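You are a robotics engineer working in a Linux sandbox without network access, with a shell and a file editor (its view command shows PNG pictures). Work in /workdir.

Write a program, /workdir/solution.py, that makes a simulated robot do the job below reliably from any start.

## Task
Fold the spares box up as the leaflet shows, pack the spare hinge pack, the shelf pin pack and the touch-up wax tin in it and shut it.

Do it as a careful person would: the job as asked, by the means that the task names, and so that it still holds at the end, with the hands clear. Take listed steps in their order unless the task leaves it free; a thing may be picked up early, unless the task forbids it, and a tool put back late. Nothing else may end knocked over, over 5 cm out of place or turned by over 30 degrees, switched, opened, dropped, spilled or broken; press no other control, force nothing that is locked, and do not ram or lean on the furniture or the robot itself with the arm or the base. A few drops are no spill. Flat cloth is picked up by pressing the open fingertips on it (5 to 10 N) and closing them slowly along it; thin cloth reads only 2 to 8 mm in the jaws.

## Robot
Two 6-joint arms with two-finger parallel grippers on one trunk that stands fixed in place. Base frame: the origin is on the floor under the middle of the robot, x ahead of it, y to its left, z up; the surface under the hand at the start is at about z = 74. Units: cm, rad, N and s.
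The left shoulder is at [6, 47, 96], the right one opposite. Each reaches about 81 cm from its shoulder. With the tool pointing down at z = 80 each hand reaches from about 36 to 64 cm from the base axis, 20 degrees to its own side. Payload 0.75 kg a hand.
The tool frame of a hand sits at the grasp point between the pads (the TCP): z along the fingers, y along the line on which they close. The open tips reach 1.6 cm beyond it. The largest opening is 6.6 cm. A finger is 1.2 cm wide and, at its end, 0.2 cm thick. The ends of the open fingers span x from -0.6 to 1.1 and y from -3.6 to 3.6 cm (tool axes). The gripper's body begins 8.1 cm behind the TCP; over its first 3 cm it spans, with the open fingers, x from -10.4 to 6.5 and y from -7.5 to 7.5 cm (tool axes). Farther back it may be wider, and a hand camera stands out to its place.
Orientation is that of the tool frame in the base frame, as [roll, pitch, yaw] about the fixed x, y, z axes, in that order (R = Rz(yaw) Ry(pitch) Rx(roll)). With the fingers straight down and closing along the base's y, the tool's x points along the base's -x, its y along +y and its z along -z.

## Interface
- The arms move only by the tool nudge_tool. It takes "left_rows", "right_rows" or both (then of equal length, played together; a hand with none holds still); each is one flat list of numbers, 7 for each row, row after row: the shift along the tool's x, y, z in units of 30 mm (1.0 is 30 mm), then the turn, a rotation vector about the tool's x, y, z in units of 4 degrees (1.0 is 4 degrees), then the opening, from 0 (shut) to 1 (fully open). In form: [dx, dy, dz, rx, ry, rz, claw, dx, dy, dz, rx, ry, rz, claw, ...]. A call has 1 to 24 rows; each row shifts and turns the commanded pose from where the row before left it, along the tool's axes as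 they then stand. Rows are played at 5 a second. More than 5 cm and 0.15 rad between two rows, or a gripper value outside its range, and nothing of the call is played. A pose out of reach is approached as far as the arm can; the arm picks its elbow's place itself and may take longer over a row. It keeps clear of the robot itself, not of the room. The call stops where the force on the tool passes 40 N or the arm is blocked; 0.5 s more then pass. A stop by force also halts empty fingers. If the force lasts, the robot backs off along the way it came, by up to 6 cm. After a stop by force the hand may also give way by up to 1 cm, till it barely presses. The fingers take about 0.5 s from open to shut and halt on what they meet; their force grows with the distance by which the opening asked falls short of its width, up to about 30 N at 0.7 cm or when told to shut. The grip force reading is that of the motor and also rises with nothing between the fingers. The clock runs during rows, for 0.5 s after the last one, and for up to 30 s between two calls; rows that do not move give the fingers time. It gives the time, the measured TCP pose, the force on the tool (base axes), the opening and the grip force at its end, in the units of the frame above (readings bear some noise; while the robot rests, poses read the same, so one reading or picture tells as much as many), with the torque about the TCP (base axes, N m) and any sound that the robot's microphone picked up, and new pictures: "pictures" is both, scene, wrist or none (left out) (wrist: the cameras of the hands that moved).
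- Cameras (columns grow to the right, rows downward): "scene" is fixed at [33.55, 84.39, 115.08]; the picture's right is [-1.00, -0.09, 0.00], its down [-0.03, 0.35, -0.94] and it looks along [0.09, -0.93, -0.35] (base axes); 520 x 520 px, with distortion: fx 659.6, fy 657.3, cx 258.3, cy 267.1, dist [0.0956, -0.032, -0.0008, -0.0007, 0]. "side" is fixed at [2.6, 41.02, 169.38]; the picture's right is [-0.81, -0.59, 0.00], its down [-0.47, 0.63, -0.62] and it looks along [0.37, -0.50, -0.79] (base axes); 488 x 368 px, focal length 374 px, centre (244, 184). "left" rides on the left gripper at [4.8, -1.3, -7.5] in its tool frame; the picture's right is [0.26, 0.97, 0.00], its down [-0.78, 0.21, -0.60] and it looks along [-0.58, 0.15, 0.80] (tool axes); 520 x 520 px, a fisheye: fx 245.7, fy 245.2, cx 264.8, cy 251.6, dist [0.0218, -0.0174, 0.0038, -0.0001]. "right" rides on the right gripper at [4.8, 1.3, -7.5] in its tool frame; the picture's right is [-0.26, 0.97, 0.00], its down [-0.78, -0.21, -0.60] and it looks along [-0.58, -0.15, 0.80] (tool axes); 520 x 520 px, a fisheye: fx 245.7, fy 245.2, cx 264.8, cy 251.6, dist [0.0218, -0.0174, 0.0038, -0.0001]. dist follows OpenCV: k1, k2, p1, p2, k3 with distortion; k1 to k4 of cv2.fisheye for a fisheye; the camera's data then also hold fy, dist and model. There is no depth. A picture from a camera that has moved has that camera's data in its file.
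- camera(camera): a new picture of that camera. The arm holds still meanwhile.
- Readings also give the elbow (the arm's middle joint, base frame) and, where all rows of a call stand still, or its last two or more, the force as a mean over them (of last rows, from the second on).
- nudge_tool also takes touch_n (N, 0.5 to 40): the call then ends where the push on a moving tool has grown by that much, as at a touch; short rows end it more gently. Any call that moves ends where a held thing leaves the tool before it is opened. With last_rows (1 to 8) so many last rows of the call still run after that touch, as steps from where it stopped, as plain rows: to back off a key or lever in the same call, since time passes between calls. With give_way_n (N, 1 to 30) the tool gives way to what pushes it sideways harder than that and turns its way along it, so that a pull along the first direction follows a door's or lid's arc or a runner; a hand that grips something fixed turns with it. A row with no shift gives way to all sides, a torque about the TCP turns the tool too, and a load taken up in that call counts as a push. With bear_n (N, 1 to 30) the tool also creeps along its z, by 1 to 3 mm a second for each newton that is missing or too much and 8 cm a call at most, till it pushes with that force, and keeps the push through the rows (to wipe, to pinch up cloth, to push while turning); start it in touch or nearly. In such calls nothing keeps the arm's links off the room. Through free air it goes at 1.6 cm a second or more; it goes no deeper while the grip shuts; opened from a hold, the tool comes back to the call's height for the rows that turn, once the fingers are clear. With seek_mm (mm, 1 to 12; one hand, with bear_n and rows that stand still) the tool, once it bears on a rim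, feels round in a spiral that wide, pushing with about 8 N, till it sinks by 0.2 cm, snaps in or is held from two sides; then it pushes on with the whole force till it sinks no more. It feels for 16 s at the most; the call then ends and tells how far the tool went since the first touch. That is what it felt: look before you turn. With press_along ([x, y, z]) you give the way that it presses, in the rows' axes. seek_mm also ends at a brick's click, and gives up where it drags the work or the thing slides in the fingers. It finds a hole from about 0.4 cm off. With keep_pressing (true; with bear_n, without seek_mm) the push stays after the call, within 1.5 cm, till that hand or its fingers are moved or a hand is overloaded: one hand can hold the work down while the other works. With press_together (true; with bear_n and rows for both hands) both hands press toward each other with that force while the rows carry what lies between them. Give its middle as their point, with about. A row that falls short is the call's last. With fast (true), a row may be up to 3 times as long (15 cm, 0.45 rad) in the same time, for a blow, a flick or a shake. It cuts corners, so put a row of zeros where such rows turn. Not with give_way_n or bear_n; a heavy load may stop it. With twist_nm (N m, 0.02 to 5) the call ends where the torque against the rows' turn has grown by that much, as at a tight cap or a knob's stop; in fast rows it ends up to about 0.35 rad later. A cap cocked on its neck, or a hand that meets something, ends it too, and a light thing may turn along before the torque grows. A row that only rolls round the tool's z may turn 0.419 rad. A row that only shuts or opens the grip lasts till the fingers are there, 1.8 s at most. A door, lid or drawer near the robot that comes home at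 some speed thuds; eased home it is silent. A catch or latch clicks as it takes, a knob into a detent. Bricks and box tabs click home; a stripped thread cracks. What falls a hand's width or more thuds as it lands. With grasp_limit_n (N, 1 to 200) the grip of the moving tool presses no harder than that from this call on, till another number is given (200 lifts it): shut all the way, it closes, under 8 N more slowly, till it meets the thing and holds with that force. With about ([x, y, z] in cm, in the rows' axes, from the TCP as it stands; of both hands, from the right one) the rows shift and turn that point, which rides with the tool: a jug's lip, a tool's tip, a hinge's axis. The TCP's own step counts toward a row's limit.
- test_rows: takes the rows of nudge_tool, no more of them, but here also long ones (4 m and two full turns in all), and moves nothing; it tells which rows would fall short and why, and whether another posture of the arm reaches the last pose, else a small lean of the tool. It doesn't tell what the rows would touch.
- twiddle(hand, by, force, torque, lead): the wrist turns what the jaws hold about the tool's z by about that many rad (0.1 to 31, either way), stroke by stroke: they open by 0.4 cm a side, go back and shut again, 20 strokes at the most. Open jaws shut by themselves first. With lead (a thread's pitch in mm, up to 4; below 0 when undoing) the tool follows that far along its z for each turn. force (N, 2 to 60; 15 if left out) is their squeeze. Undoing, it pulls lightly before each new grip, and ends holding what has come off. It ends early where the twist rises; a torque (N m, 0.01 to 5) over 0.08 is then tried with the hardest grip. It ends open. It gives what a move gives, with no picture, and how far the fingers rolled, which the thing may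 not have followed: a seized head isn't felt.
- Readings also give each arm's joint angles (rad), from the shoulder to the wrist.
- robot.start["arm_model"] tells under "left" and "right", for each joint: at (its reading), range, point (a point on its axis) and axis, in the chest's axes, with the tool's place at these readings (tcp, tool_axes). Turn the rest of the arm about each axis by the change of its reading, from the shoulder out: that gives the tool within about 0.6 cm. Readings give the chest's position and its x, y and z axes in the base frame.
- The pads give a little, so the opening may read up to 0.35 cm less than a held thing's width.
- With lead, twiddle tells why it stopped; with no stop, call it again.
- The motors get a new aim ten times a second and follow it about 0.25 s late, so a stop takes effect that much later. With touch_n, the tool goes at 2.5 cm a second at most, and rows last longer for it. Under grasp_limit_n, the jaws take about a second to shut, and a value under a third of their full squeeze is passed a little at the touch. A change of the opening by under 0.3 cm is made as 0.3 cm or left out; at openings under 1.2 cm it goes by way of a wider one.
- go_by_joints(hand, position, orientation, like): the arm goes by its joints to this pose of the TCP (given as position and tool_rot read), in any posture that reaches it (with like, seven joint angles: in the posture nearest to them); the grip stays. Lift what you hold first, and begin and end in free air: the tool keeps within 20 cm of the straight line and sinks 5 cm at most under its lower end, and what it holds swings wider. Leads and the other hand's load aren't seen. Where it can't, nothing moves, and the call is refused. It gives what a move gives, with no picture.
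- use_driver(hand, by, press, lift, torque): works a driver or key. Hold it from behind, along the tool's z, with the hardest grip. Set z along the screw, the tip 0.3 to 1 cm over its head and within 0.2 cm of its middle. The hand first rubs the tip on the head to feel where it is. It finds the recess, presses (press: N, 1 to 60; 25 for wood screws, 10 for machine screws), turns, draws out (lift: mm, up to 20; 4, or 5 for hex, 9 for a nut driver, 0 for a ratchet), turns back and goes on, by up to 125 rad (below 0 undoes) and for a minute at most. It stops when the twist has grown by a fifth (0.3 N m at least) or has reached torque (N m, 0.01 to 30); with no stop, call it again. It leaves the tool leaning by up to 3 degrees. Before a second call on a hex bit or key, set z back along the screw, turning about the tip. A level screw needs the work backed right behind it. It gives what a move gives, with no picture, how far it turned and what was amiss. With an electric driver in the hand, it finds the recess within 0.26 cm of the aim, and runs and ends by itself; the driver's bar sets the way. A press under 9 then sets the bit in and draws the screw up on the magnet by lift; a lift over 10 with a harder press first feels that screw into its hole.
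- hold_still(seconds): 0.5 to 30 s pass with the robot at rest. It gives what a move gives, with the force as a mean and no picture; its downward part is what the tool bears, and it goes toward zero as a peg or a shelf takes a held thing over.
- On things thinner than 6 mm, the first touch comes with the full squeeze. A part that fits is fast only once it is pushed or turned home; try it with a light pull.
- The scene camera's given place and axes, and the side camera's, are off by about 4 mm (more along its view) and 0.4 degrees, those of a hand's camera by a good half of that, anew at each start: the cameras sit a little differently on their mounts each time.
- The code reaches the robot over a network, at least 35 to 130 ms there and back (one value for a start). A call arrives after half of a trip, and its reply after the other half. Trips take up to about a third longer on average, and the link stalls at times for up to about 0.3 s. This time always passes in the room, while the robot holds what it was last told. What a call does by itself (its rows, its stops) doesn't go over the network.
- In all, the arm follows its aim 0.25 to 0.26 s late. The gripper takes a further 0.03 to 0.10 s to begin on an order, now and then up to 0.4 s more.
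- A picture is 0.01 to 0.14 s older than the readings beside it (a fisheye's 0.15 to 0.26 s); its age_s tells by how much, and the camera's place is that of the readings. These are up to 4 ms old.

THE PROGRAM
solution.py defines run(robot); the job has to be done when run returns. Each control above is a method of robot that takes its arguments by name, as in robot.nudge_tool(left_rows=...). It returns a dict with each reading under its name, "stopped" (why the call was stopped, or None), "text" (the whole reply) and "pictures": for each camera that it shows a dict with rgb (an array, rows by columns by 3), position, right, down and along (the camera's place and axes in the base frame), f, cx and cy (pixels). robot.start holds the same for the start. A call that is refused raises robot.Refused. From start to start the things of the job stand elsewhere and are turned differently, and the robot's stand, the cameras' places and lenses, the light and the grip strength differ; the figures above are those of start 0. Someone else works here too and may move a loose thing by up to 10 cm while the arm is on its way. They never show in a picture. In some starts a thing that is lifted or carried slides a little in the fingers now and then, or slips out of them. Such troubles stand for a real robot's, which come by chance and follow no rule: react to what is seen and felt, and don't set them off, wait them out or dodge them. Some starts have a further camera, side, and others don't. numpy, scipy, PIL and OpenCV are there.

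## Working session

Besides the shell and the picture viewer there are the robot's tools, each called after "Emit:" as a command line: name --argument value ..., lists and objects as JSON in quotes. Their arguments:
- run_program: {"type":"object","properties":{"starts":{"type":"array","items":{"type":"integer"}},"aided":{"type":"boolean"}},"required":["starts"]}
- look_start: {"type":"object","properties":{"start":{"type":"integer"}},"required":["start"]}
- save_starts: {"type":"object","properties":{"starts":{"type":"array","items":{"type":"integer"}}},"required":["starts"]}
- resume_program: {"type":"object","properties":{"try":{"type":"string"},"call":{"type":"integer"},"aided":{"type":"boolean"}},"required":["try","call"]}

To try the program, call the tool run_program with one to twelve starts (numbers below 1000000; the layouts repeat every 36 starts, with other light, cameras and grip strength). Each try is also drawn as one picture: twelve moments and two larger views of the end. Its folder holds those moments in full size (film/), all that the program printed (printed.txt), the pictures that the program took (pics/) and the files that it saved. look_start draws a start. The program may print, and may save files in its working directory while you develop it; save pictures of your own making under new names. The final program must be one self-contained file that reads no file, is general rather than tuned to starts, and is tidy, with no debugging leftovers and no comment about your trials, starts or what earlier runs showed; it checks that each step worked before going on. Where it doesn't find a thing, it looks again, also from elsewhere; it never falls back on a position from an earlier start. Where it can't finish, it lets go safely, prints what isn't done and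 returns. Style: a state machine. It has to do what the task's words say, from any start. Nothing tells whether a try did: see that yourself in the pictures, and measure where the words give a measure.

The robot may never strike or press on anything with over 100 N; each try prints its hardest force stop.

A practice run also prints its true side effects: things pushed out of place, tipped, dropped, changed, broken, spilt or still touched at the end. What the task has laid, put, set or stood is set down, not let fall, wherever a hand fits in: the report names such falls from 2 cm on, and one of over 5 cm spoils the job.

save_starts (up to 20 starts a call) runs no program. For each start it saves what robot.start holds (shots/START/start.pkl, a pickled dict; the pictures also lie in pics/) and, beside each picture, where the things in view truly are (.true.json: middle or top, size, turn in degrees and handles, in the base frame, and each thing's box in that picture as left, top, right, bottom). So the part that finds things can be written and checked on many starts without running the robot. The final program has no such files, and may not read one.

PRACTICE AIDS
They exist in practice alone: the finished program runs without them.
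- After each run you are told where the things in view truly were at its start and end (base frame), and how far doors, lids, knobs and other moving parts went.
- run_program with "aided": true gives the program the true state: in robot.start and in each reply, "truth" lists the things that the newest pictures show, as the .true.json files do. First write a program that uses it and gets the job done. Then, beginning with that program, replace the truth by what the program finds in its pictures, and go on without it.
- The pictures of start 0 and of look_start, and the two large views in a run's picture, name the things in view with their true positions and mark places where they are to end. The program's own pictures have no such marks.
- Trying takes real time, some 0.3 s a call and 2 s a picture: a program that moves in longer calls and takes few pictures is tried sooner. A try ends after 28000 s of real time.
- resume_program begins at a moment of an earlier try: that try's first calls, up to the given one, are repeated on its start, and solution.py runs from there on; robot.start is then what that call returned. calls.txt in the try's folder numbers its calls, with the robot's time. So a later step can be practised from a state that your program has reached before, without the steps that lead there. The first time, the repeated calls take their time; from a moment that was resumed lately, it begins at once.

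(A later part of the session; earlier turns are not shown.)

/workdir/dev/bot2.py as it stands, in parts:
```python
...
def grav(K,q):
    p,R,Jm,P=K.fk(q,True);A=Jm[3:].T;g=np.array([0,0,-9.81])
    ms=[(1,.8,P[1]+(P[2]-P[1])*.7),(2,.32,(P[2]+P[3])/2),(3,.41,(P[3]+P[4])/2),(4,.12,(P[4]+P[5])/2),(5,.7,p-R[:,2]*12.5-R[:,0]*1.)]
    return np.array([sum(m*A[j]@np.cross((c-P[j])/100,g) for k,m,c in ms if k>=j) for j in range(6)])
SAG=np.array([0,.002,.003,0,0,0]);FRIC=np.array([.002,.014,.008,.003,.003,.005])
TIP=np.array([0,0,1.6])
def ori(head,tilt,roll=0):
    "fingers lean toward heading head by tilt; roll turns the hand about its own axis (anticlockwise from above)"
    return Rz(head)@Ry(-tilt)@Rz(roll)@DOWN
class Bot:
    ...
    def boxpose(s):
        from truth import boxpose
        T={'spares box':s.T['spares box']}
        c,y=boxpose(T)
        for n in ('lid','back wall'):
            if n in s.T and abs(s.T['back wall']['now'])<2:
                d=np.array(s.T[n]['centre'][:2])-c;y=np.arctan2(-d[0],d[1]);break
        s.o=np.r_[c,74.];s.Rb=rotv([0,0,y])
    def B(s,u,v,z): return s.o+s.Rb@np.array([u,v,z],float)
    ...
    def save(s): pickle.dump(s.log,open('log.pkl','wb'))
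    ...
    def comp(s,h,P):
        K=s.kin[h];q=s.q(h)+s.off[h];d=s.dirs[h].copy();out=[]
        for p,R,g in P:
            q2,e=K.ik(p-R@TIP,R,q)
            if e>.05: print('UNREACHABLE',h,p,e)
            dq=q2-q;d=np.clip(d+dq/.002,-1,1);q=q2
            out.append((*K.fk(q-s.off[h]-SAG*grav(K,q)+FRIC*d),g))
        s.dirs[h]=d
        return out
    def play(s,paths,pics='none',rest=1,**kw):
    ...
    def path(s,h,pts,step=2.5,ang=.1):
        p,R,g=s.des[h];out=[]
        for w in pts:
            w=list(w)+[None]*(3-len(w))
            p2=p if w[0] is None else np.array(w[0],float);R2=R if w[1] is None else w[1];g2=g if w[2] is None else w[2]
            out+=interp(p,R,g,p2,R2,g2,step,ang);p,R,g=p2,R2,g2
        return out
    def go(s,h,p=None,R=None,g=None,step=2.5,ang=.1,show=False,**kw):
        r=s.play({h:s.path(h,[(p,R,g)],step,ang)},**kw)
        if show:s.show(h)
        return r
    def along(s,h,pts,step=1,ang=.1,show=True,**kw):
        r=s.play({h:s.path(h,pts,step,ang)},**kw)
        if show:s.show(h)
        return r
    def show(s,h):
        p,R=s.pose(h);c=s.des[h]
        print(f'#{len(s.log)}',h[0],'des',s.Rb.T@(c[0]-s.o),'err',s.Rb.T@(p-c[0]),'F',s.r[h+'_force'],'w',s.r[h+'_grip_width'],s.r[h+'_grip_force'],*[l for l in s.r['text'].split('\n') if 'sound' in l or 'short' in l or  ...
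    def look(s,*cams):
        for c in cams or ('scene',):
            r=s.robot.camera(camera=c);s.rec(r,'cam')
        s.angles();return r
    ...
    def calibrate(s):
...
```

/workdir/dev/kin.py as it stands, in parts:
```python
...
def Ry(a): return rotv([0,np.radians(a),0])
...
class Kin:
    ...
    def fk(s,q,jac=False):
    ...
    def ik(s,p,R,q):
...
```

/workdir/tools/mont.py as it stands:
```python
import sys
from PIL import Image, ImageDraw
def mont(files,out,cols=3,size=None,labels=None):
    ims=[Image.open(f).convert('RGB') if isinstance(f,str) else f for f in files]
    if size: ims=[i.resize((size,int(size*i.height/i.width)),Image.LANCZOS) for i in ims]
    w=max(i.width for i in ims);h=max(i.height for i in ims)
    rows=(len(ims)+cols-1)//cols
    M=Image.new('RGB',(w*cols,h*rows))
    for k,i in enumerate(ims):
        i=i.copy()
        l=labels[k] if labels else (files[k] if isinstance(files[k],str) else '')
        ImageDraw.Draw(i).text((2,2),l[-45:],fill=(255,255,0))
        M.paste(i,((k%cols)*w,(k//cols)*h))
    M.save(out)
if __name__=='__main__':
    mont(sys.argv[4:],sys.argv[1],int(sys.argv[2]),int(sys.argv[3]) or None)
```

View /workdir/v/a.png

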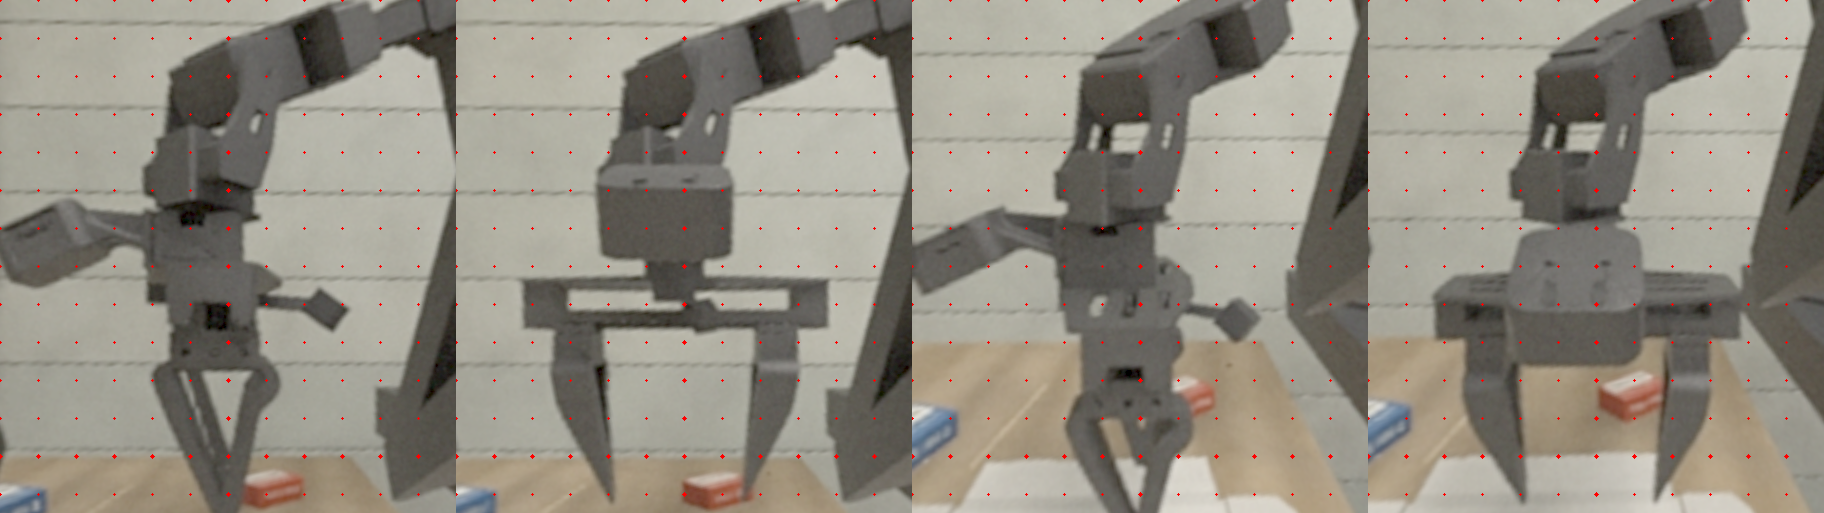

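```bash
cd /workdir
python3 - <<'E'
s=open('dev/bot2.py').read()
s=s.replace("SAG=np.array([0,.002,.003,0,0,0]);","SAG=np.array([.003,.002,.003,.008,.008,.01]);")
s=s.replace("""            out.append((*K.fk(q-s.off[h]-SAG*grav(K,q)+FRIC*d),g))""","""            tau=K.fk(q,True)[2][:3].T@(F0+(F1-F0)*min(1,(len(out)+1)/3))/100
            out.append((*K.fk(q-s.off[h]-SAG*(grav(K,q)-tau)+FRIC*d),g))""")
s=s.replace("d=s.dirs[h].copy();out=[]","d=s.dirs[h].copy();out=[];F0=s.mem.get('F0'+h,np.zeros(3));F1=s.mem['F0'+h]=s.mem.get('F'+h,np.zeros(3))\n        q=K.ik(s.des[h][0]-s.des[h][1]@TIP,s.des[h][1],q)[0]")
s=s.replace("    def show(s,h):","""    def force(s,h,F,**kw):
        s.mem['F'+h]=np.array(F,float)
        return s.play({h:[s.des[h]]*3},**kw)
    def show(s,h):""")
open('dev/bot2.py','w').write(s)
E
cat > solution.py <<'E'
import sys; sys.path.insert(0,'/workdir/dev')
from bot2 import *
def run(robot):
    b=Bot(robot,'006_start25')
    try: job(b)
    finally: b.save()
def job(b):
    b.go('left',b.B(-1,6,4),ori(-70,35,0),g=.8)
    b.go('left',b.B(-1,6,.6),step=.5);b.force('left',[0,0,-12]);b.show('left')
    R=ori(90,10,0)
    b.go('right',b.B(16.5,-3,4),R,g=0)
    b.go('right',b.B(16.2,-3,.05),step=.5,show=True);b.force('right',[0,0,-3])
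    b.go('right',b.B(14.9,-3,.05),step=.2,show=True);b.look('right')
    b.mem['Fright']=np.zeros(3)
    def arc(a,r=5.15,o=.2): a=np.radians(a);return b.B(9.65+r*np.cos(a)+o*np.sin(a),-3,.14+r*np.sin(a)-o*np.cos(a))
    for a0,a1 in((0,10),(10,25),(25,45)):
        b.along('right',[(arc(a),) for a in np.arange(a0+2.5,a1+1,2.5)]);b.look('right')
    b.go('right',b.B(17,-3,4));b.look('right','left')
E
```

```text
(no output)
```

Emit:
resume_program --try "006_start25" --call 23 --aided true

```text
start 25: the program ran to its end; ended at 79 s after 17 calls; force stops 0; side effects: spares box is still touched; picture: runs/007_start25/film.png
truly, at the start (base frame, cm): spares box middle [39.7, -10.0, 74.1], turned 2.0 degrees; spare hinge pack middle [57.3, -30.9, 75.2], turned -109.0 degrees; spares box inside top [39.7, -9.9, 74.3], turned 2.0 degrees; shelf pin pack middle [33.1, -39.2, 75.1], turned -139.0 degrees; touch-up wax tin middle [39.7, 35.8, 75.2], turned -72.0 degrees; spares box left back ear middle [27.0, 0.9, 74.1], turned to 0.0 degrees (shut 90.0, open 0.0); spares box left lid wing middle [27.8, 12.1, 74.1], turned to 0.0 degrees (shut 90.0, open 0.0); spares box inner wall middle [40.1, -27.3, 74.1], turned to -0.0 degrees (shut 90.0, open 0.0); spares box back wall middle [39.3, 1.3, 74.1], turned to -0.0 degrees (shut 90.0, open 0.0); spares box lid middle [39.0, 12.1, 74.1], turned to 0.0 degrees (shut 90.0, open 0.0); spares box wall top middle [40.1, -24.4, 74.1], turned to -0.0 degrees (shut 90.0, open 0.0); spares box left side middle [27.3, -10.4, 74.1], turned to 0.0 degrees (shut 90.0, open 0.0); spares box front wall middle [40.0, -21.4, 74.1], turned to -0.0 degrees (shut 90.0, open 0.0); spares box right front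 ear middle [52.3, -21.0, 74.1], turned to -0.0 degrees (shut 90.0, open 0.0); spares box lid flap middle [38.8, 22.4, 74.1], turned to 0.0 degrees (shut 90.0, open 0.0); spares box left front ear middle [27.7, -21.6, 74.1], turned to -0.0 degrees (shut 90.0, open 0.0)
truly, at the end (base frame, cm): spares box middle [39.7, -10.2, 74.1], turned 2.0 degrees; spare hinge pack middle [57.3, -30.9, 75.2], turned -109.0 degrees; spares box inside top [39.7, -10.0, 74.3], turned 2.0 degrees; shelf pin pack middle [33.1, -39.2, 75.1], turned -139.0 degrees; touch-up wax tin middle [39.7, 35.8, 75.2], turned -72.0 degrees; spares box back wall middle [39.4, 1.1, 74.1], turned to 0.0 degrees (shut 90.0, open 0.0); spares box right side middle [52.0, -9.8, 74.2], turned to 1.3 degrees (shut 90.0, open 0.0); spares box right front ear middle [52.3, -21.1, 74.2], turned to -0.0 degrees (shut 90.0, open 0.0); spares box left back ear middle [27.1, 0.7, 74.1], turned to 0.0 degrees (shut 90.0, open 0.0); spares box left side middle [27.4, -10.5, 74.2], turned to 0.0 degrees (shut 90.0, open 0.0); spares box right back ear middle [51.7, 1.4, 74.2], turned to 0.0 degrees (shut 90.0, open 0.0); spares box lid middle [39.1, 11.9, 74.2], turned to -0.0 degrees (shut 90.0, open 0.0); spares box front wall middle [40.0, -21.5, 74.2], turned to -0.0 degrees (shut 90.0, open 0.0); spares box left lid wing middle [27.8, 11.9, 74.2], turned to 0.0 degrees (shut 90.0, open 0.0); spares box right lid wing middle [50.3, 12.6, 74.1], turned to 0.0 degrees (shut 90.0, open 0.0); spares box left front ear middle [27.7, -21.8, 74.2], turned to -0.0 degrees (shut 90.0, open 0.0)
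truly, parts that move: spares box left back ear turns from 90 (shut) to 0 (open) degrees: 0 at the start, 0 to 0 on the way, 0 at the end; spares box left lid wing turns from 90 (shut) to 0 (open) degrees: 0 at the start, 0 to 0 on the way, 0 at the end; spares box inner wall turns from 90 (shut) to 0 (open) degrees: -0 at the start, -0 to -0 on the way, -0 at the end; spares box back wall turns from 90 (shut) to 0 (open) degrees: -0 at the start, -0 to -0 on the way, 0 at the end; spares box lid turns from 90 (shut) to 0 (open) degrees: 0 at the start, 0 to 0 on the way, -0 at the end; spares box wall top turns from 90 (shut) to 0 (open) degrees: -0 at the start, -0 to -0 on the way, -0 at the end; spares box left side turns from 90 (shut) to 0 (open) degrees: 0 at the start, 0 to 0 on the way, 0 at the end; spares box front wall turns from 90 (shut) to 0 (open) degrees: -0 at the start, -0 to -0 on the way, -0 at the end
resumed at 23 55.7 55.7
#26 l des [-1.   6.   0.6] err [ 0.12 -0.12  0.07] F [-6.6, 9.8, 15.4] w 5.22 0.1
#28 r des [16.2  -3.    0.05] err [-0.08 -0.01  0.09] F [13.5, 7.1, 8.8] w 0.0 25.4
#30 r des [14.9  -3.    0.05] err [ 0.41 -0.31  0.18] F [21.5, 12.0, -1.4] w 0.0 25.1
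#31    | box [39.7, -10.2, 74.1] 2.0 0
#32 r des [14.76 -3.    0.84] err [ 0.   -0.13 -0.36] F [20.9, 11.5, -7.0] w 0.0 26.1
#33   rs=1 | box [39.7, -10.2, 74.1] 2.0 0
#34 r des [14.4  -3.    2.14] err [-0.18 -0.06 -0.33] F [14.4, 8.4, -6.6] w 0.0 25.6
#35   rs=1 | box [39.7, -10.2, 74.1] 2.0 0
#36 r des [13.43 -3.    3.64] err [ 0.03 -0.12 -0.44] F [21.0, 12.9, -5.1] w 0.0 26.2
#37   rs=1 | box [39.7, -10.2, 74.1] 2.0 0
#40   rs=1 | box [39.7, -10.2, 74.1] 2.0 0
```

```bash
cd /workdir; ls runs/007_start25/pics; python3 - <<'E'
import sys,glob; sys.path.insert(0,'tools')
from mont import *
fs=sorted(glob.glob('runs/007_start25/pics/*right.png'))[-5:-1]+sorted(glob.glob('runs/007_start25/pics/*left.png'))[-1:]
mont([Image.open(f).crop((130,60,390,320)) for f in fs],'v/a.png',5,380,fs)
E
```

```text
042_right.json
042_right.png
045_right.json
045_right.png
047_right.json
047_right.png
049_right.json
049_right.png
052_right.json
052_right.png
053_left.json
053_left.png
```

View /workdir/v/a.png

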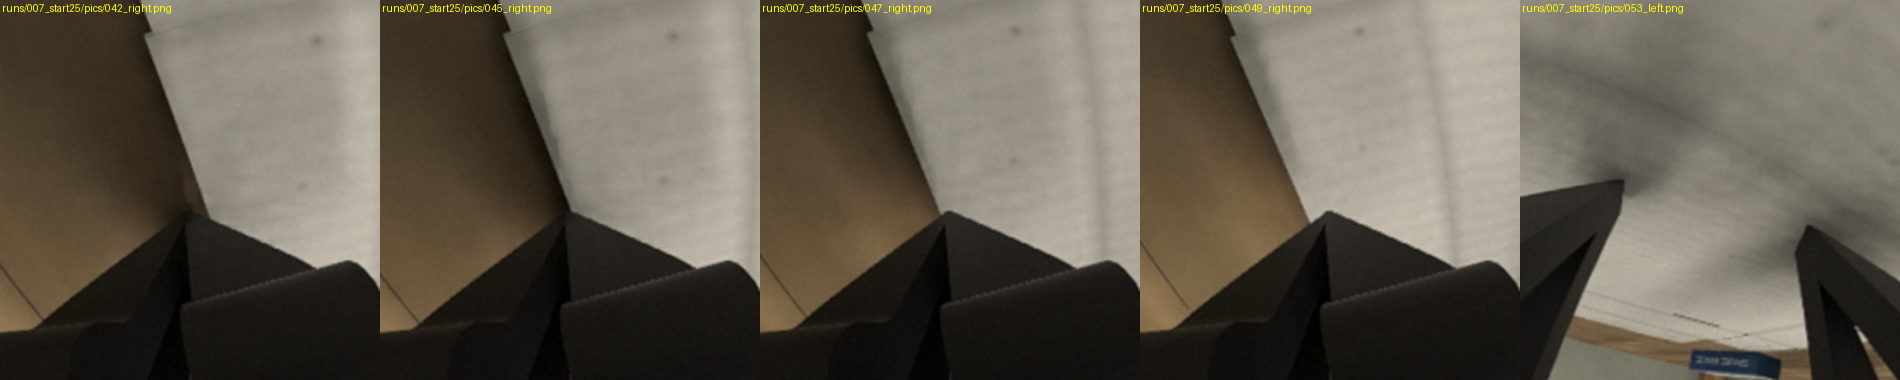

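```bash
cd /workdir; cat > solution.py <<'E'
import sys; sys.path.insert(0,'/workdir/dev')
from bot2 import *
def run(robot):
    b=Bot(robot,'007_start25')
    try: job(b)
    finally: b.save()
def job(b):
    b.look('left');b.boxpose()
    R=b.Rb@Ry(12)@ori(90,0,0)     # tool y = -u
    f=lambda u,v,z:b.B(u,v,z)+3.3*R[:,1]
    b.go('right',f(16.5,-3,4),R,g=1)
    b.go('right',f(15.8,-3,.05),step=.5,show=True);b.force('right',[0,0,-3])
    b.go('right',f(14.9,-3,.05),step=.2,show=True);b.force('right',[-6,0,-2]);b.show('right');b.look('right')
    b.mem['Fright']=np.array([-6.,0,0])
    def arc(a,r=5.3,o=.1): a=np.radians(a);return f(9.65+r*np.cos(a)+o*np.sin(a),-3,.14+r*np.sin(a)-o*np.cos(a))
    for a0,a1 in((0,10),(10,25),(25,45)):
        b.along('right',[(arc(a),) for a in np.arange(a0+2.5,a1+1,2.5)]);b.look('right')
    b.mem['Fright']=np.zeros(3)
    b.go('right',f(16,-3,4));b.look('right')
E
```

```text
(no output)
```

Emit:
resume_program --try "007_start25" --call 26 --aided true

```text
start 25: the program crashed; ended at 63 s after 2 calls; force stops 0; side effects: spares box is still touched; picture: runs/008_start25/film.png
truly, at the start (base frame, cm): spares box middle [39.7, -10.0, 74.1], turned 2.0 degrees; spare hinge pack middle [57.3, -30.9, 75.2], turned -109.0 degrees; spares box inside top [39.7, -9.9, 74.3], turned 2.0 degrees; shelf pin pack middle [33.1, -39.2, 75.1], turned -139.0 degrees; touch-up wax tin middle [39.7, 35.8, 75.2], turned -72.0 degrees; spares box left back ear middle [27.0, 0.9, 74.1], turned to 0.0 degrees (shut 90.0, open 0.0); spares box left lid wing middle [27.8, 12.1, 74.1], turned to 0.0 degrees (shut 90.0, open 0.0); spares box inner wall middle [40.1, -27.3, 74.1], turned to -0.0 degrees (shut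 90.0, open 0.0); spares box back wall middle [39.3, 1.3, 74.1], turned to -0.0 degrees (shut 90.0, open 0.0); spares box lid middle [39.0, 12.1, 74.1], turned to 0.0 degrees (shut 90.0, open 0.0); spares box wall top middle [40.1, -24.4, 74.1], turned to -0.0 degrees (shut 90.0, open 0.0); spares box left side middle [27.3, -10.4, 74.1], turned to 0.0 degrees (shut 90.0, open 0.0); spares box front wall middle [40.0, -21.4, 74.1], turned to -0.0 degrees (shut 90.0, open 0.0); spares box right front ear middle [52.3, -21.0, 74.1], turned to -0.0 degrees (shut 90.0, open 0.0); spares box lid flap middle [38.8, 22.4, 74.1], turned to 0.0 degrees (shut 90.0, open 0.0); spares box left front ear middle [27.7, -21.6, 74.1], turned to -0.0 degrees (shut 90.0, open 0.0)
truly, at the end (base frame, cm): spares box middle [39.7, -10.1, 74.1], turned 2.0 degrees; spare hinge pack middle [57.3, -30.9, 75.2], turned -109.0 degrees; spares box inside top [39.7, -9.9, 74.3], turned 2.0 degrees; shelf pin pack middle [33.1, -39.2, 75.1], turned -139.0 degrees; touch-up wax tin middle [39.7, 35.8, 75.2], turned -72.0 degrees; spares box back wall middle [39.4, 1.2, 74.1], turned to 0.0 degrees (shut 90.0, open 0.0); spares box left back ear middle [27.1, 0.8, 74.1], turned to 0.0 degrees (shut 90.0, open 0.0); spares box left side middle [27.4, -10.5, 74.1], turned to 0.0 degrees (shut 90.0, open 0.0); spares box right back ear middle [51.7, 1.5, 74.1], turned to 0.0 degrees (shut 90.0, open 0.0); spares box right side middle [52.0, -9.8, 74.1], turned to 0.0 degrees (shut 90.0, open 0.0); spares box lid middle [39.0, 12.0, 74.2], turned to -0.0 degrees (shut 90.0, open 0.0); spares box front wall middle [40.0, -21.4, 74.2], turned to -0.0 degrees (shut 90.0, open 0.0); spares box wall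 top middle [40.1, -24.4, 74.2], turned to -0.0 degrees (shut 90.0, open 0.0); spares box left front ear middle [27.7, -21.7, 74.2], turned to -0.0 degrees (shut 90.0, open 0.0); spares box inner wall middle [40.2, -27.4, 74.2], turned to -0.0 degrees (shut 90.0, open 0.0); spares box left lid wing middle [27.8, 12.0, 74.1], turned to 0.0 degrees (shut 90.0, open 0.0)
truly, parts that move: spares box left back ear turns from 90 (shut) to 0 (open) degrees: 0 at the start, 0 to 0 on the way, 0 at the end; spares box left lid wing turns from 90 (shut) to 0 (open) degrees: 0 at the start, 0 to 0 on the way, 0 at the end; spares box inner wall turns from 90 (shut) to 0 (open) degrees: -0 at the start, -0 to -0 on the way, -0 at the end; spares box back wall turns from 90 (shut) to 0 (open) degrees: -0 at the start, -0 to -0 on the way, 0 at the end; spares box lid turns from 90 (shut) to 0 (open) degrees: 0 at the start, 0 to 0 on the way, -0 at the end; spares box wall top turns from 90 (shut) to 0 (open) degrees: -0 at the start, -0 to -0 on the way, -0 at the end; spares box left side turns from 90 (shut) to 0 (open) degrees: 0 at the start, 0 to 0 on the way, 0 at the end; spares box front wall turns from 90 (shut) to 0 (open) degrees: -0 at the start, -0 to -0 on the way, -0 at the end
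resumed at 26 62.6 62.6
#27    | box [39.7, -10.1, 74.1] 2.0 0
UNREACHABLE right [ 53.06 -12.68  78.69] 1.844519786273824
UNREACHABLE right [ 53.06 -12.68  78.69] 1.8445197862738636
Traceback (most recent call last):
  File "solution.py", line 5, in run
    try: job(b)
         ~~~^^^
  File "solution.py", line 11, in job
    b.go('right',f(16.5,-3,4),R,g=1)
    ~~~~^^^^^^^^^^^^^^^^^^^^^^^^^^^^
  File "/workdir/dev/bot2.py", line 91, in go
    r=s.play({h:s.path(h,[(p,R,g)],step,ang)},**kw)
  File "/workdir/dev/bot2.py", line 74, in play
    r=s.robot.nudge_tool(**a,pictures=pics if i+24>=n else 'none',**kw)
Refused: row 9 steps farther than a row can; nothing moved
```

```bash
cd /workdir; sed -i "s/if e>.05: print('UNREACHABLE',h,p,e)/if e>.05: raise RuntimeError(f'UNREACHABLE {h} {p} {e}')/" dev/bot2.py; cat > solution.py <<'E'
import sys; sys.path.insert(0,'/workdir/dev')
from bot2 import *
def run(robot):
    b=Bot(robot,'007_start25')
    try: job(b)
    finally: b.save()
def job(b):
    b.calibrate()
    b.go('left',b.B(-2,6,4),ori(-70,35,0),g=.8)
    b.go('left',b.B(-2,6,.6),step=.5);b.force('left',[0,0,-12]);b.show('left')
    b.look('left');b.boxpose()
    R=b.Rb@Ry(8)@ori(90,10,0)     # tool y = -u
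    V=-4
    f=lambda u,v,z:b.B(u,v,z)+3.3*R[:,1]
    b.go('right',f(16.5,V,4),R,g=1)
    b.go('right',f(15.8,V,.1),step=.5,show=True);b.force('right',[0,0,-3])
    b.go('right',f(14.9,V,.1),step=.2,show=True);b.force('right',[-6,0,-2]);b.show('right');b.look('right')
    b.mem['Fright']=np.array([-6.,0,0])
    def arc(a,r=5.3,o=.1): a=np.radians(a);return f(9.65+r*np.cos(a)+o*np.sin(a),V,.14+r*np.sin(a)-o*np.cos(a))
    for a0,a1 in((0,10),(10,25),(25,45)):
        b.along('right',[(arc(a),) for a in np.arange(a0+2.5,a1+1,2.5)]);b.look('right')
    b.mem['Fright']=np.zeros(3)
    b.go('right',f(16,V,4));b.look('right')
E
```

```text
(no output)
```

Emit:
run_program --starts '[32]' --aided true

```text
start 32: the program ran to its end; ended at 56 s after 28 calls; force stops 0; side effects: spares box is still touched; picture: runs/009_start32/film.png
truly, at the start (base frame, cm): spares box middle [34.8, -5.7, 74.1], turned -2.0 degrees; spare hinge pack middle [48.5, -26.9, 75.2], turned 116.0 degrees; spares box inside top [34.8, -5.6, 74.3], turned -2.0 degrees; shelf pin pack middle [37.5, -36.5, 75.1], turned -5.0 degrees; touch-up wax tin middle [33.1, 34.0, 75.2], turned -14.0 degrees; spares box inner wall middle [34.1, -23.0, 74.1], turned to -0.0 degrees (shut 90.0, open 0.0); spares box wall top middle [34.2, -20.0, 74.1], turned to -0.0 degrees (shut 90.0, open 0.0); spares box front wall middle [34.3, -17.1, 74.1], turned to -0.0 degrees (shut 90.0, open 0.0); spares box right front ear middle [46.6, -17.5, 74.1], turned to -0.0 degrees (shut 90.0, open 0.0); spares box back wall middle [35.3, 5.6, 74.1], turned to -0.0 degrees (shut 90.0, open 0.0); spares box lid middle [35.7, 16.4, 74.1], turned to 0.0 degrees (shut 90.0, open 0.0);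 spares box left back ear middle [23.0, 6.0, 74.1], turned to 0.0 degrees (shut 90.0, open 0.0); spares box right back ear middle [47.6, 5.0, 74.1], turned to 0.0 degrees (shut 90.0, open 0.0); spares box left lid wing middle [24.5, 17.2, 74.1], turned to 0.0 degrees (shut 90.0, open 0.0); spares box left front ear middle [22.0, -16.5, 74.1], turned to -0.0 degrees (shut 90.0, open 0.0); spares box right lid wing middle [47.0, 16.2, 74.1], turned to 0.0 degrees (shut 90.0, open 0.0)
truly, at the end (base frame, cm): spares box middle [34.7, -6.0, 74.1], turned -3.0 degrees; spare hinge pack middle [48.5, -26.9, 75.2], turned 116.0 degrees; spares box inside top [34.8, -5.8, 74.3], turned -3.0 degrees; shelf pin pack middle [37.5, -36.5, 75.1], turned -5.0 degrees; touch-up wax tin middle [33.1, 34.0, 75.2], turned -14.0 degrees; spares box back wall middle [35.3, 5.3, 74.1], turned to 0.1 degrees (shut 90.0, open 0.0); spares box right side middle [47.0, -6.6, 74.2], turned to 0.2 degrees (shut 90.0, open 0.0); spares box right front ear middle [46.5, -17.9, 74.2], turned to -0.0 degrees (shut 90.0, open 0.0); spares box left back ear middle [23.0, 5.9, 74.2], turned to 0.1 degrees (shut 90.0, open 0.0); spares box left side middle [22.4, -5.4, 74.2], turned to 0.1 degrees (shut 90.0, open 0.0); spares box right back ear middle [47.6, 4.6, 74.2], turned to 0.0 degrees (shut 90.0, open 0.0); spares box front wall middle [34.2, -17.3, 74.2], turned to -0.0 degrees (shut 90.0, open 0.0); spares box lid middle [35.9, 16.1, 74.2], turned to -0.0 degrees (shut 90.0, open 0.0); spares box wall top middle [34.0, -20.3, 74.2], turned to -0.0 degrees (shut 90.0, open 0.0); spares box left lid wing middle [24.6, 17.0, 74.2], turned to 0.0 degrees (shut 90.0, open 0.0); spares box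 inner wall middle [33.9, -23.2, 74.2], turned to -0.0 degrees (shut 90.0, open 0.0)
truly, parts that move: spares box inner wall turns from 90 (shut) to 0 (open) degrees: -0 at the start, -0 to -0 on the way, -0 at the end; spares box wall top turns from 90 (shut) to 0 (open) degrees: -0 at the start, -0 to -0 on the way, -0 at the end; spares box front wall turns from 90 (shut) to 0 (open) degrees: -0 at the start, -0 to -0 on the way, -0 at the end; spares box right front ear turns from 90 (shut) to 0 (open) degrees: -0 at the start, -0 to -0 on the way, -0 at the end; spares box back wall turns from 90 (shut) to 0 (open) degrees: -0 at the start, -0 to 0.1 on the way, 0.1 at the end; spares box lid turns from 90 (shut) to 0 (open) degrees: 0 at the start, 0 to 0 on the way, -0 at the end; spares box left back ear turns from 90 (shut) to 0 (open) degrees: 0 at the start, 0 to 0.1 on the way, 0.1 at the end; spares box right back ear turns from 90 (shut) to 0 (open) degrees: 0 at the start, 0 to 0 on the way, 0 at the end
right [  2.65  -6.85  20.57  29.68 -53.39  66.36] 0.07992096723934916 3
left [ 11.22 -15.23  19.61  -6.81 -33.43  35.53] 0.05447310273482186 3
#13 l des [-2.   6.   0.6] err [ 0.13 -0.45  0.39] F [-0.6, 2.0, 11.8] w 5.39 0.0
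#14    | box [34.9, -5.9, 74.1] -2.0 0
#16 r des [12.53 -4.    0.56] err [ 0.03 -0.04 -0.06] F [1.4, 0.6, 4.1] w 6.6 0.0
#18 r des [11.63 -4.    0.56] err [ 0.45 -0.27 -0.12] F [16.3, 11.0, -2.8] w 6.6 0.1
#19 r des [11.63 -4.    0.56] err [ 0.12 -0.31 -0.04] F [3.0, 1.0, -4.4] w 6.6 0.0
#20    | box [34.9, -5.9, 74.1] -2.0 0
#21 r des [11.62 -4.    1.42] err [-0.03 -0.48 -0.59] F [14.7, 7.8, -8.4] w 6.6 0.1
#22   rs=4 | box [34.8, -6.0, 74.1] -3.0 0
#23 r des [11.23 -4.    2.75] err [-0.52  0.02 -0.52] F [14.0, 10.9, -6.8] w 6.6 0.0
#24    | box [34.7, -6.0, 74.1] -3.0 0
#25 r des [10.2  -4.    4.28] err [-0.57  0.02 -0.52] F [14.5, 10.4, -6.6] w 6.6 0.0
#26    | box [34.7, -6.0, 74.1] -3.0 0
#28    | box [34.7, -6.0, 74.1] -3.0 0
```

```bash
cd /workdir && ls && cat dev/bot2.py && cat solution.py
```

```text
dev
pics
runs
shots
solution.py
start0
tools
v
import sys; sys.path[:0]=['/workdir/tools']
import numpy as np, pickle, copy
from kin import *
import vis0
np.set_printoptions(precision=2,suppress=True,linewidth=200)
H=('left','right')
def pose(r,h): return np.array(r[h+'_position'],float), Rot.from_euler('xyz',r[h+'_tool_rot']).as_matrix()
def interp(p,R,g,p2,R2,g2,step,ang,n=None):
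    rv=logR(R.T@R2)
    n=n or int(max(1,np.ceil(np.linalg.norm(p2-p)/step),np.ceil(np.linalg.norm(rv)/ang)))
    return [(p+(p2-p)*(i+1)/n,R@rotv(rv*(i+1)/n),g+(g2-g)*(i+1)/n) for i in range(n)]
def grav(K,q):
    p,R,Jm,P=K.fk(q,True);A=Jm[3:].T;g=np.array([0,0,-9.81])
    ms=[(1,.8,P[1]+(P[2]-P[1])*.7),(2,.32,(P[2]+P[3])/2),(3,.41,(P[3]+P[4])/2),(4,.12,(P[4]+P[5])/2),(5,.7,p-R[:,2]*12.5-R[:,0]*1.)]
    return np.array([sum(m*A[j]@np.cross((c-P[j])/100,g) for k,m,c in ms if k>=j) for j in range(6)])
SAG=np.array([.003,.002,.003,.008,.008,.01]);FRIC=np.array([.002,.014,.008,.003,.003,.005])
TIP=np.array([0,0,1.6])
def ori(head,tilt,roll=0):
    "fingers lean toward heading head by tilt; roll turns the hand about its own axis (anticlockwise from above)"
    return Rz(head)@Ry(-tilt)@Rz(roll)@DOWN
class Bot:
    KEEP=('cmd','des','dirs','off','T','o','Rb','kin','mem')
    def __init__(s,robot,resume=None):
        s.robot=robot;s.r=robot.start;s.log=[];s.T={};s.mem={}
        if s.r['time_s']>0:
            L=pickle.load(open(f'/workdir/runs/{resume}/log.pkl','rb'));i=int(np.argmin([abs(e['r']['time_s']-s.r['time_s']) for e in L]))
            s.log=L[:i+1];s.__dict__.update(copy.deepcopy(L[i]['state']));print('resumed at',i+1,L[i]['r']['time_s'],s.r['time_s']);s.note(s.r);return
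        s.kin={h:Kin(s.r['arm_model'][h]) for h in H};s.off={h:np.zeros(6) for h in H};s.dirs={h:np.zeros(6) for h in H}
        s.cmd={h:[*pose(s.r,h),1] for h in H};s.des={h:[s.pose(h)[0],s.pose(h)[1],1] for h in H}
        s.note(s.r);s.boxpose()
    def boxpose(s):
        from truth import boxpose
        T={'spares box':s.T['spares box']}
        c,y=boxpose(T)
        for n in ('lid','back wall'):
            if n in s.T and abs(s.T['back wall']['now'])<2:
                d=np.array(s.T[n]['centre'][:2])-c;y=np.arctan2(-d[0],d[1]);break
        s.o=np.r_[c,74.];s.Rb=rotv([0,0,y])
    def B(s,u,v,z): return s.o+s.Rb@np.array([u,v,z],float)
    def note(s,r):
        s.r=r if 'left_position' in r else s.r
        for t in r.get('truth') or []: s.T[t['name'].replace('spares box ','')]=t
    def q(s,h): return np.array(s.r[h+'_joint angles'])[J]
    def pose(s,h):
        p,R=s.kin[h].fk(s.q(h)+s.off[h]);return p+R@TIP,R
    def rec(s,r,kind):
        s.note(r);r=dict(s.r if 'time_s' not in r else r);r.pop('pictures',None)
        s.log.append(dict(kind=kind,r=r,state=copy.deepcopy({k:getattr(s,k) for k in s.KEEP})))
    def save(s): pickle.dump(s.log,open('log.pkl','wb'))
    def joints(s,h,p,R):
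        r=s.robot.go_by_joints(hand=h,position=[float(x) for x in p],orientation=[float(x) for x in Rot.from_matrix(R).as_euler('xyz')])
        s.cmd[h][:2]=np.array(p,float),R;s.note(r);s.des[h][:2]=s.pose(h);s.rec(r,'joints');return r
    def comp(s,h,P):
        K=s.kin[h];q=s.q(h)+s.off[h];d=s.dirs[h].copy();out=[];F0=s.mem.get('F0'+h,np.zeros(3));F1=s.mem['F0'+h]=s.mem.get('F'+h,np.zeros(3))
        q=K.ik(s.des[h][0]-s.des[h][1]@TIP,s.des[h][1],q)[0]
        for p,R,g in P:
            q2,e=K.ik(p-R@TIP,R,q)
            if e>.05: raise RuntimeError(f'UNREACHABLE {h} {p} {e}')
            dq=q2-q;d=np.clip(d+dq/.002,-1,1);q=q2
            tau=K.fk(q,True)[2][:3].T@(F0+(F1-F0)*min(1,(len(out)+1)/3))/100
            out.append((*K.fk(q-s.off[h]-SAG*(grav(K,q)-tau)+FRIC*d),g))
        s.dirs[h]=d
        return out
    def play(s,paths,pics='none',rest=1,**kw):
        n=max(len(v) for v in paths.values())+rest
        C={h:s.comp(h,list(P)+[P[-1]]*(n-len(P))) for h,P in paths.items()}
        for i in range(0,n,24):
            a={};end={}
            for h,P in C.items():
                p,R,g=s.cmd[h];rows=[]
                for p2,R2,g2 in P[i:i+24]:
                    rows+=list(R.T@(p2-p)/3)+list(np.degrees(logR(R.T@R2))/4)+[min(1,max(0,g2))];p,R,g=p2,R2,g2
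                a[h+'_rows']=[float(x) for x in rows];end[h]=[p,R,g]
            r=s.robot.nudge_tool(**a,pictures=pics if i+24>=n else 'none',**kw)
            s.cmd.update(end);s.note(r)
            for h in paths:s.des[h]=list(paths[h][min(i+23,len(paths[h])-1)])
            if r['stopped']:
                print('STOP',r['stopped'])
                for h in paths: s.cmd[h][:2]=pose(r,h);s.des[h][:2]=s.pose(h)
            s.rec(r,'rows')
            if r['stopped']:break
        return r
    def path(s,h,pts,step=2.5,ang=.1):
        p,R,g=s.des[h];out=[]
        for w in pts:
            w=list(w)+[None]*(3-len(w))
            p2=p if w[0] is None else np.array(w[0],float);R2=R if w[1] is None else w[1];g2=g if w[2] is None else w[2]
            out+=interp(p,R,g,p2,R2,g2,step,ang);p,R,g=p2,R2,g2
        return out
    def go(s,h,p=None,R=None,g=None,step=2.5,ang=.1,show=False,**kw):
        r=s.play({h:s.path(h,[(p,R,g)],step,ang)},**kw)
        if show:s.show(h)
        return r
    def along(s,h,pts,step=1,ang=.1,show=True,**kw):
        r=s.play({h:s.path(h,pts,step,ang)},**kw)
        if show:s.show(h)
        return r
    def force(s,h,F,**kw):
        s.mem['F'+h]=np.array(F,float)
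        return s.play({h:[s.des[h]]*3},**kw)
    def show(s,h):
        p,R=s.pose(h);c=s.des[h]
        print(f'#{len(s.log)}',h[0],'des',s.Rb.T@(c[0]-s.o),'err',s.Rb.T@(p-c[0]),'F',s.r[h+'_force'],'w',s.r[h+'_grip_width'],s.r[h+'_grip_force'],*[l for l in s.r['text'].split('\n') if 'sound' in l or 'short' in l or 'hear' in l])
    def look(s,*cams):
        for c in cams or ('scene',):
            r=s.robot.camera(camera=c);s.rec(r,'cam')
        s.angles();return r
    def angles(s): print(f'#{len(s.log)}  ',' '.join(f"{''.join(w[0] for w in n.split()) if n not in('lid',) else n}={t['now']:.0f}" for n,t in sorted(s.T.items()) if 'now' in t and abs(t['now'])>.6),'| box',s.T['spares box']['centre'],s.T['spares box']['yaw'],s.T['spares box']['tilt'])
    def calibrate(s):
        for h,sg in (('right',-1),('left',1)): s.joints(h,[30,sg*40,100],DOWN)
        for h,sg in (('right',-1),('left',1)):
            X=[];Y=[];W=np.array([1,1,1,20,20,20]);K=s.kin[h]
            for p,R in (([34,sg*14,84],ori(-sg*60,10,0)),([38,sg*8,82],ori(-sg*70,30,sg*50)),([32,sg*8,82],ori(-sg*60,10,-sg*40))):
                r=s.go(h,p,R,pics='wrist',rest=4);cam=r['pictures'][h];x,n,m=vis0.fit(cam,s.B(0,0,.28),s.Rb);p,R=pose(r,h)
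                e=np.r_[cam['position']+x[:3]+rotv(x[3:])@(p-cam['position'])-p,x[3:]]
                if n>.7*m:X.append(K.fk(s.q(h),True)[2]*W[:,None]);Y.append(e*W)
            X=np.vstack(X);Y=np.hstack(Y);s.off[h]=np.linalg.lstsq(X,Y)[0];print(h,s.off[h]*1000,(Y-X@s.off[h]).std(),len(Y)//6)
            s.des[h][:2]=s.pose(h)
            s.go(h,[33,sg*28,92],ori(-sg*60,10))
import sys; sys.path.insert(0,'/workdir/dev')
from bot2 import *
def run(robot):
    b=Bot(robot,'007_start25')
    try: job(b)
    finally: b.save()
def job(b):
    b.calibrate()
    b.go('left',b.B(-2,6,4),ori(-70,35,0),g=.8)
    b.go('left',b.B(-2,6,.6),step=.5);b.force('left',[0,0,-12]);b.show('left')
    b.look('left');b.boxpose()
    R=b.Rb@Ry(8)@ori(90,10,0)     # tool y = -u
    V=-4
    f=lambda u,v,z:b.B(u,v,z)+3.3*R[:,1]
    b.go('right',f(16.5,V,4),R,g=1)
    b.go('right',f(15.8,V,.1),step=.5,show=True);b.force('right',[0,0,-3])
    b.go('right',f(14.9,V,.1),step=.2,show=True);b.force('right',[-6,0,-2]);b.show('right');b.look('right')
    b.mem['Fright']=np.array([-6.,0,0])
    def arc(a,r=5.3,o=.1): a=np.radians(a);return f(9.65+r*np.cos(a)+o*np.sin(a),V,.14+r*np.sin(a)-o*np.cos(a))
    for a0,a1 in((0,10),(10,25),(25,45)):
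        b.along('right',[(arc(a),) for a in np.arange(a0+2.5,a1+1,2.5)]);b.look('right')
    b.mem['Fright']=np.zeros(3)
    b.go('right',f(16,V,4));b.look('right')
```

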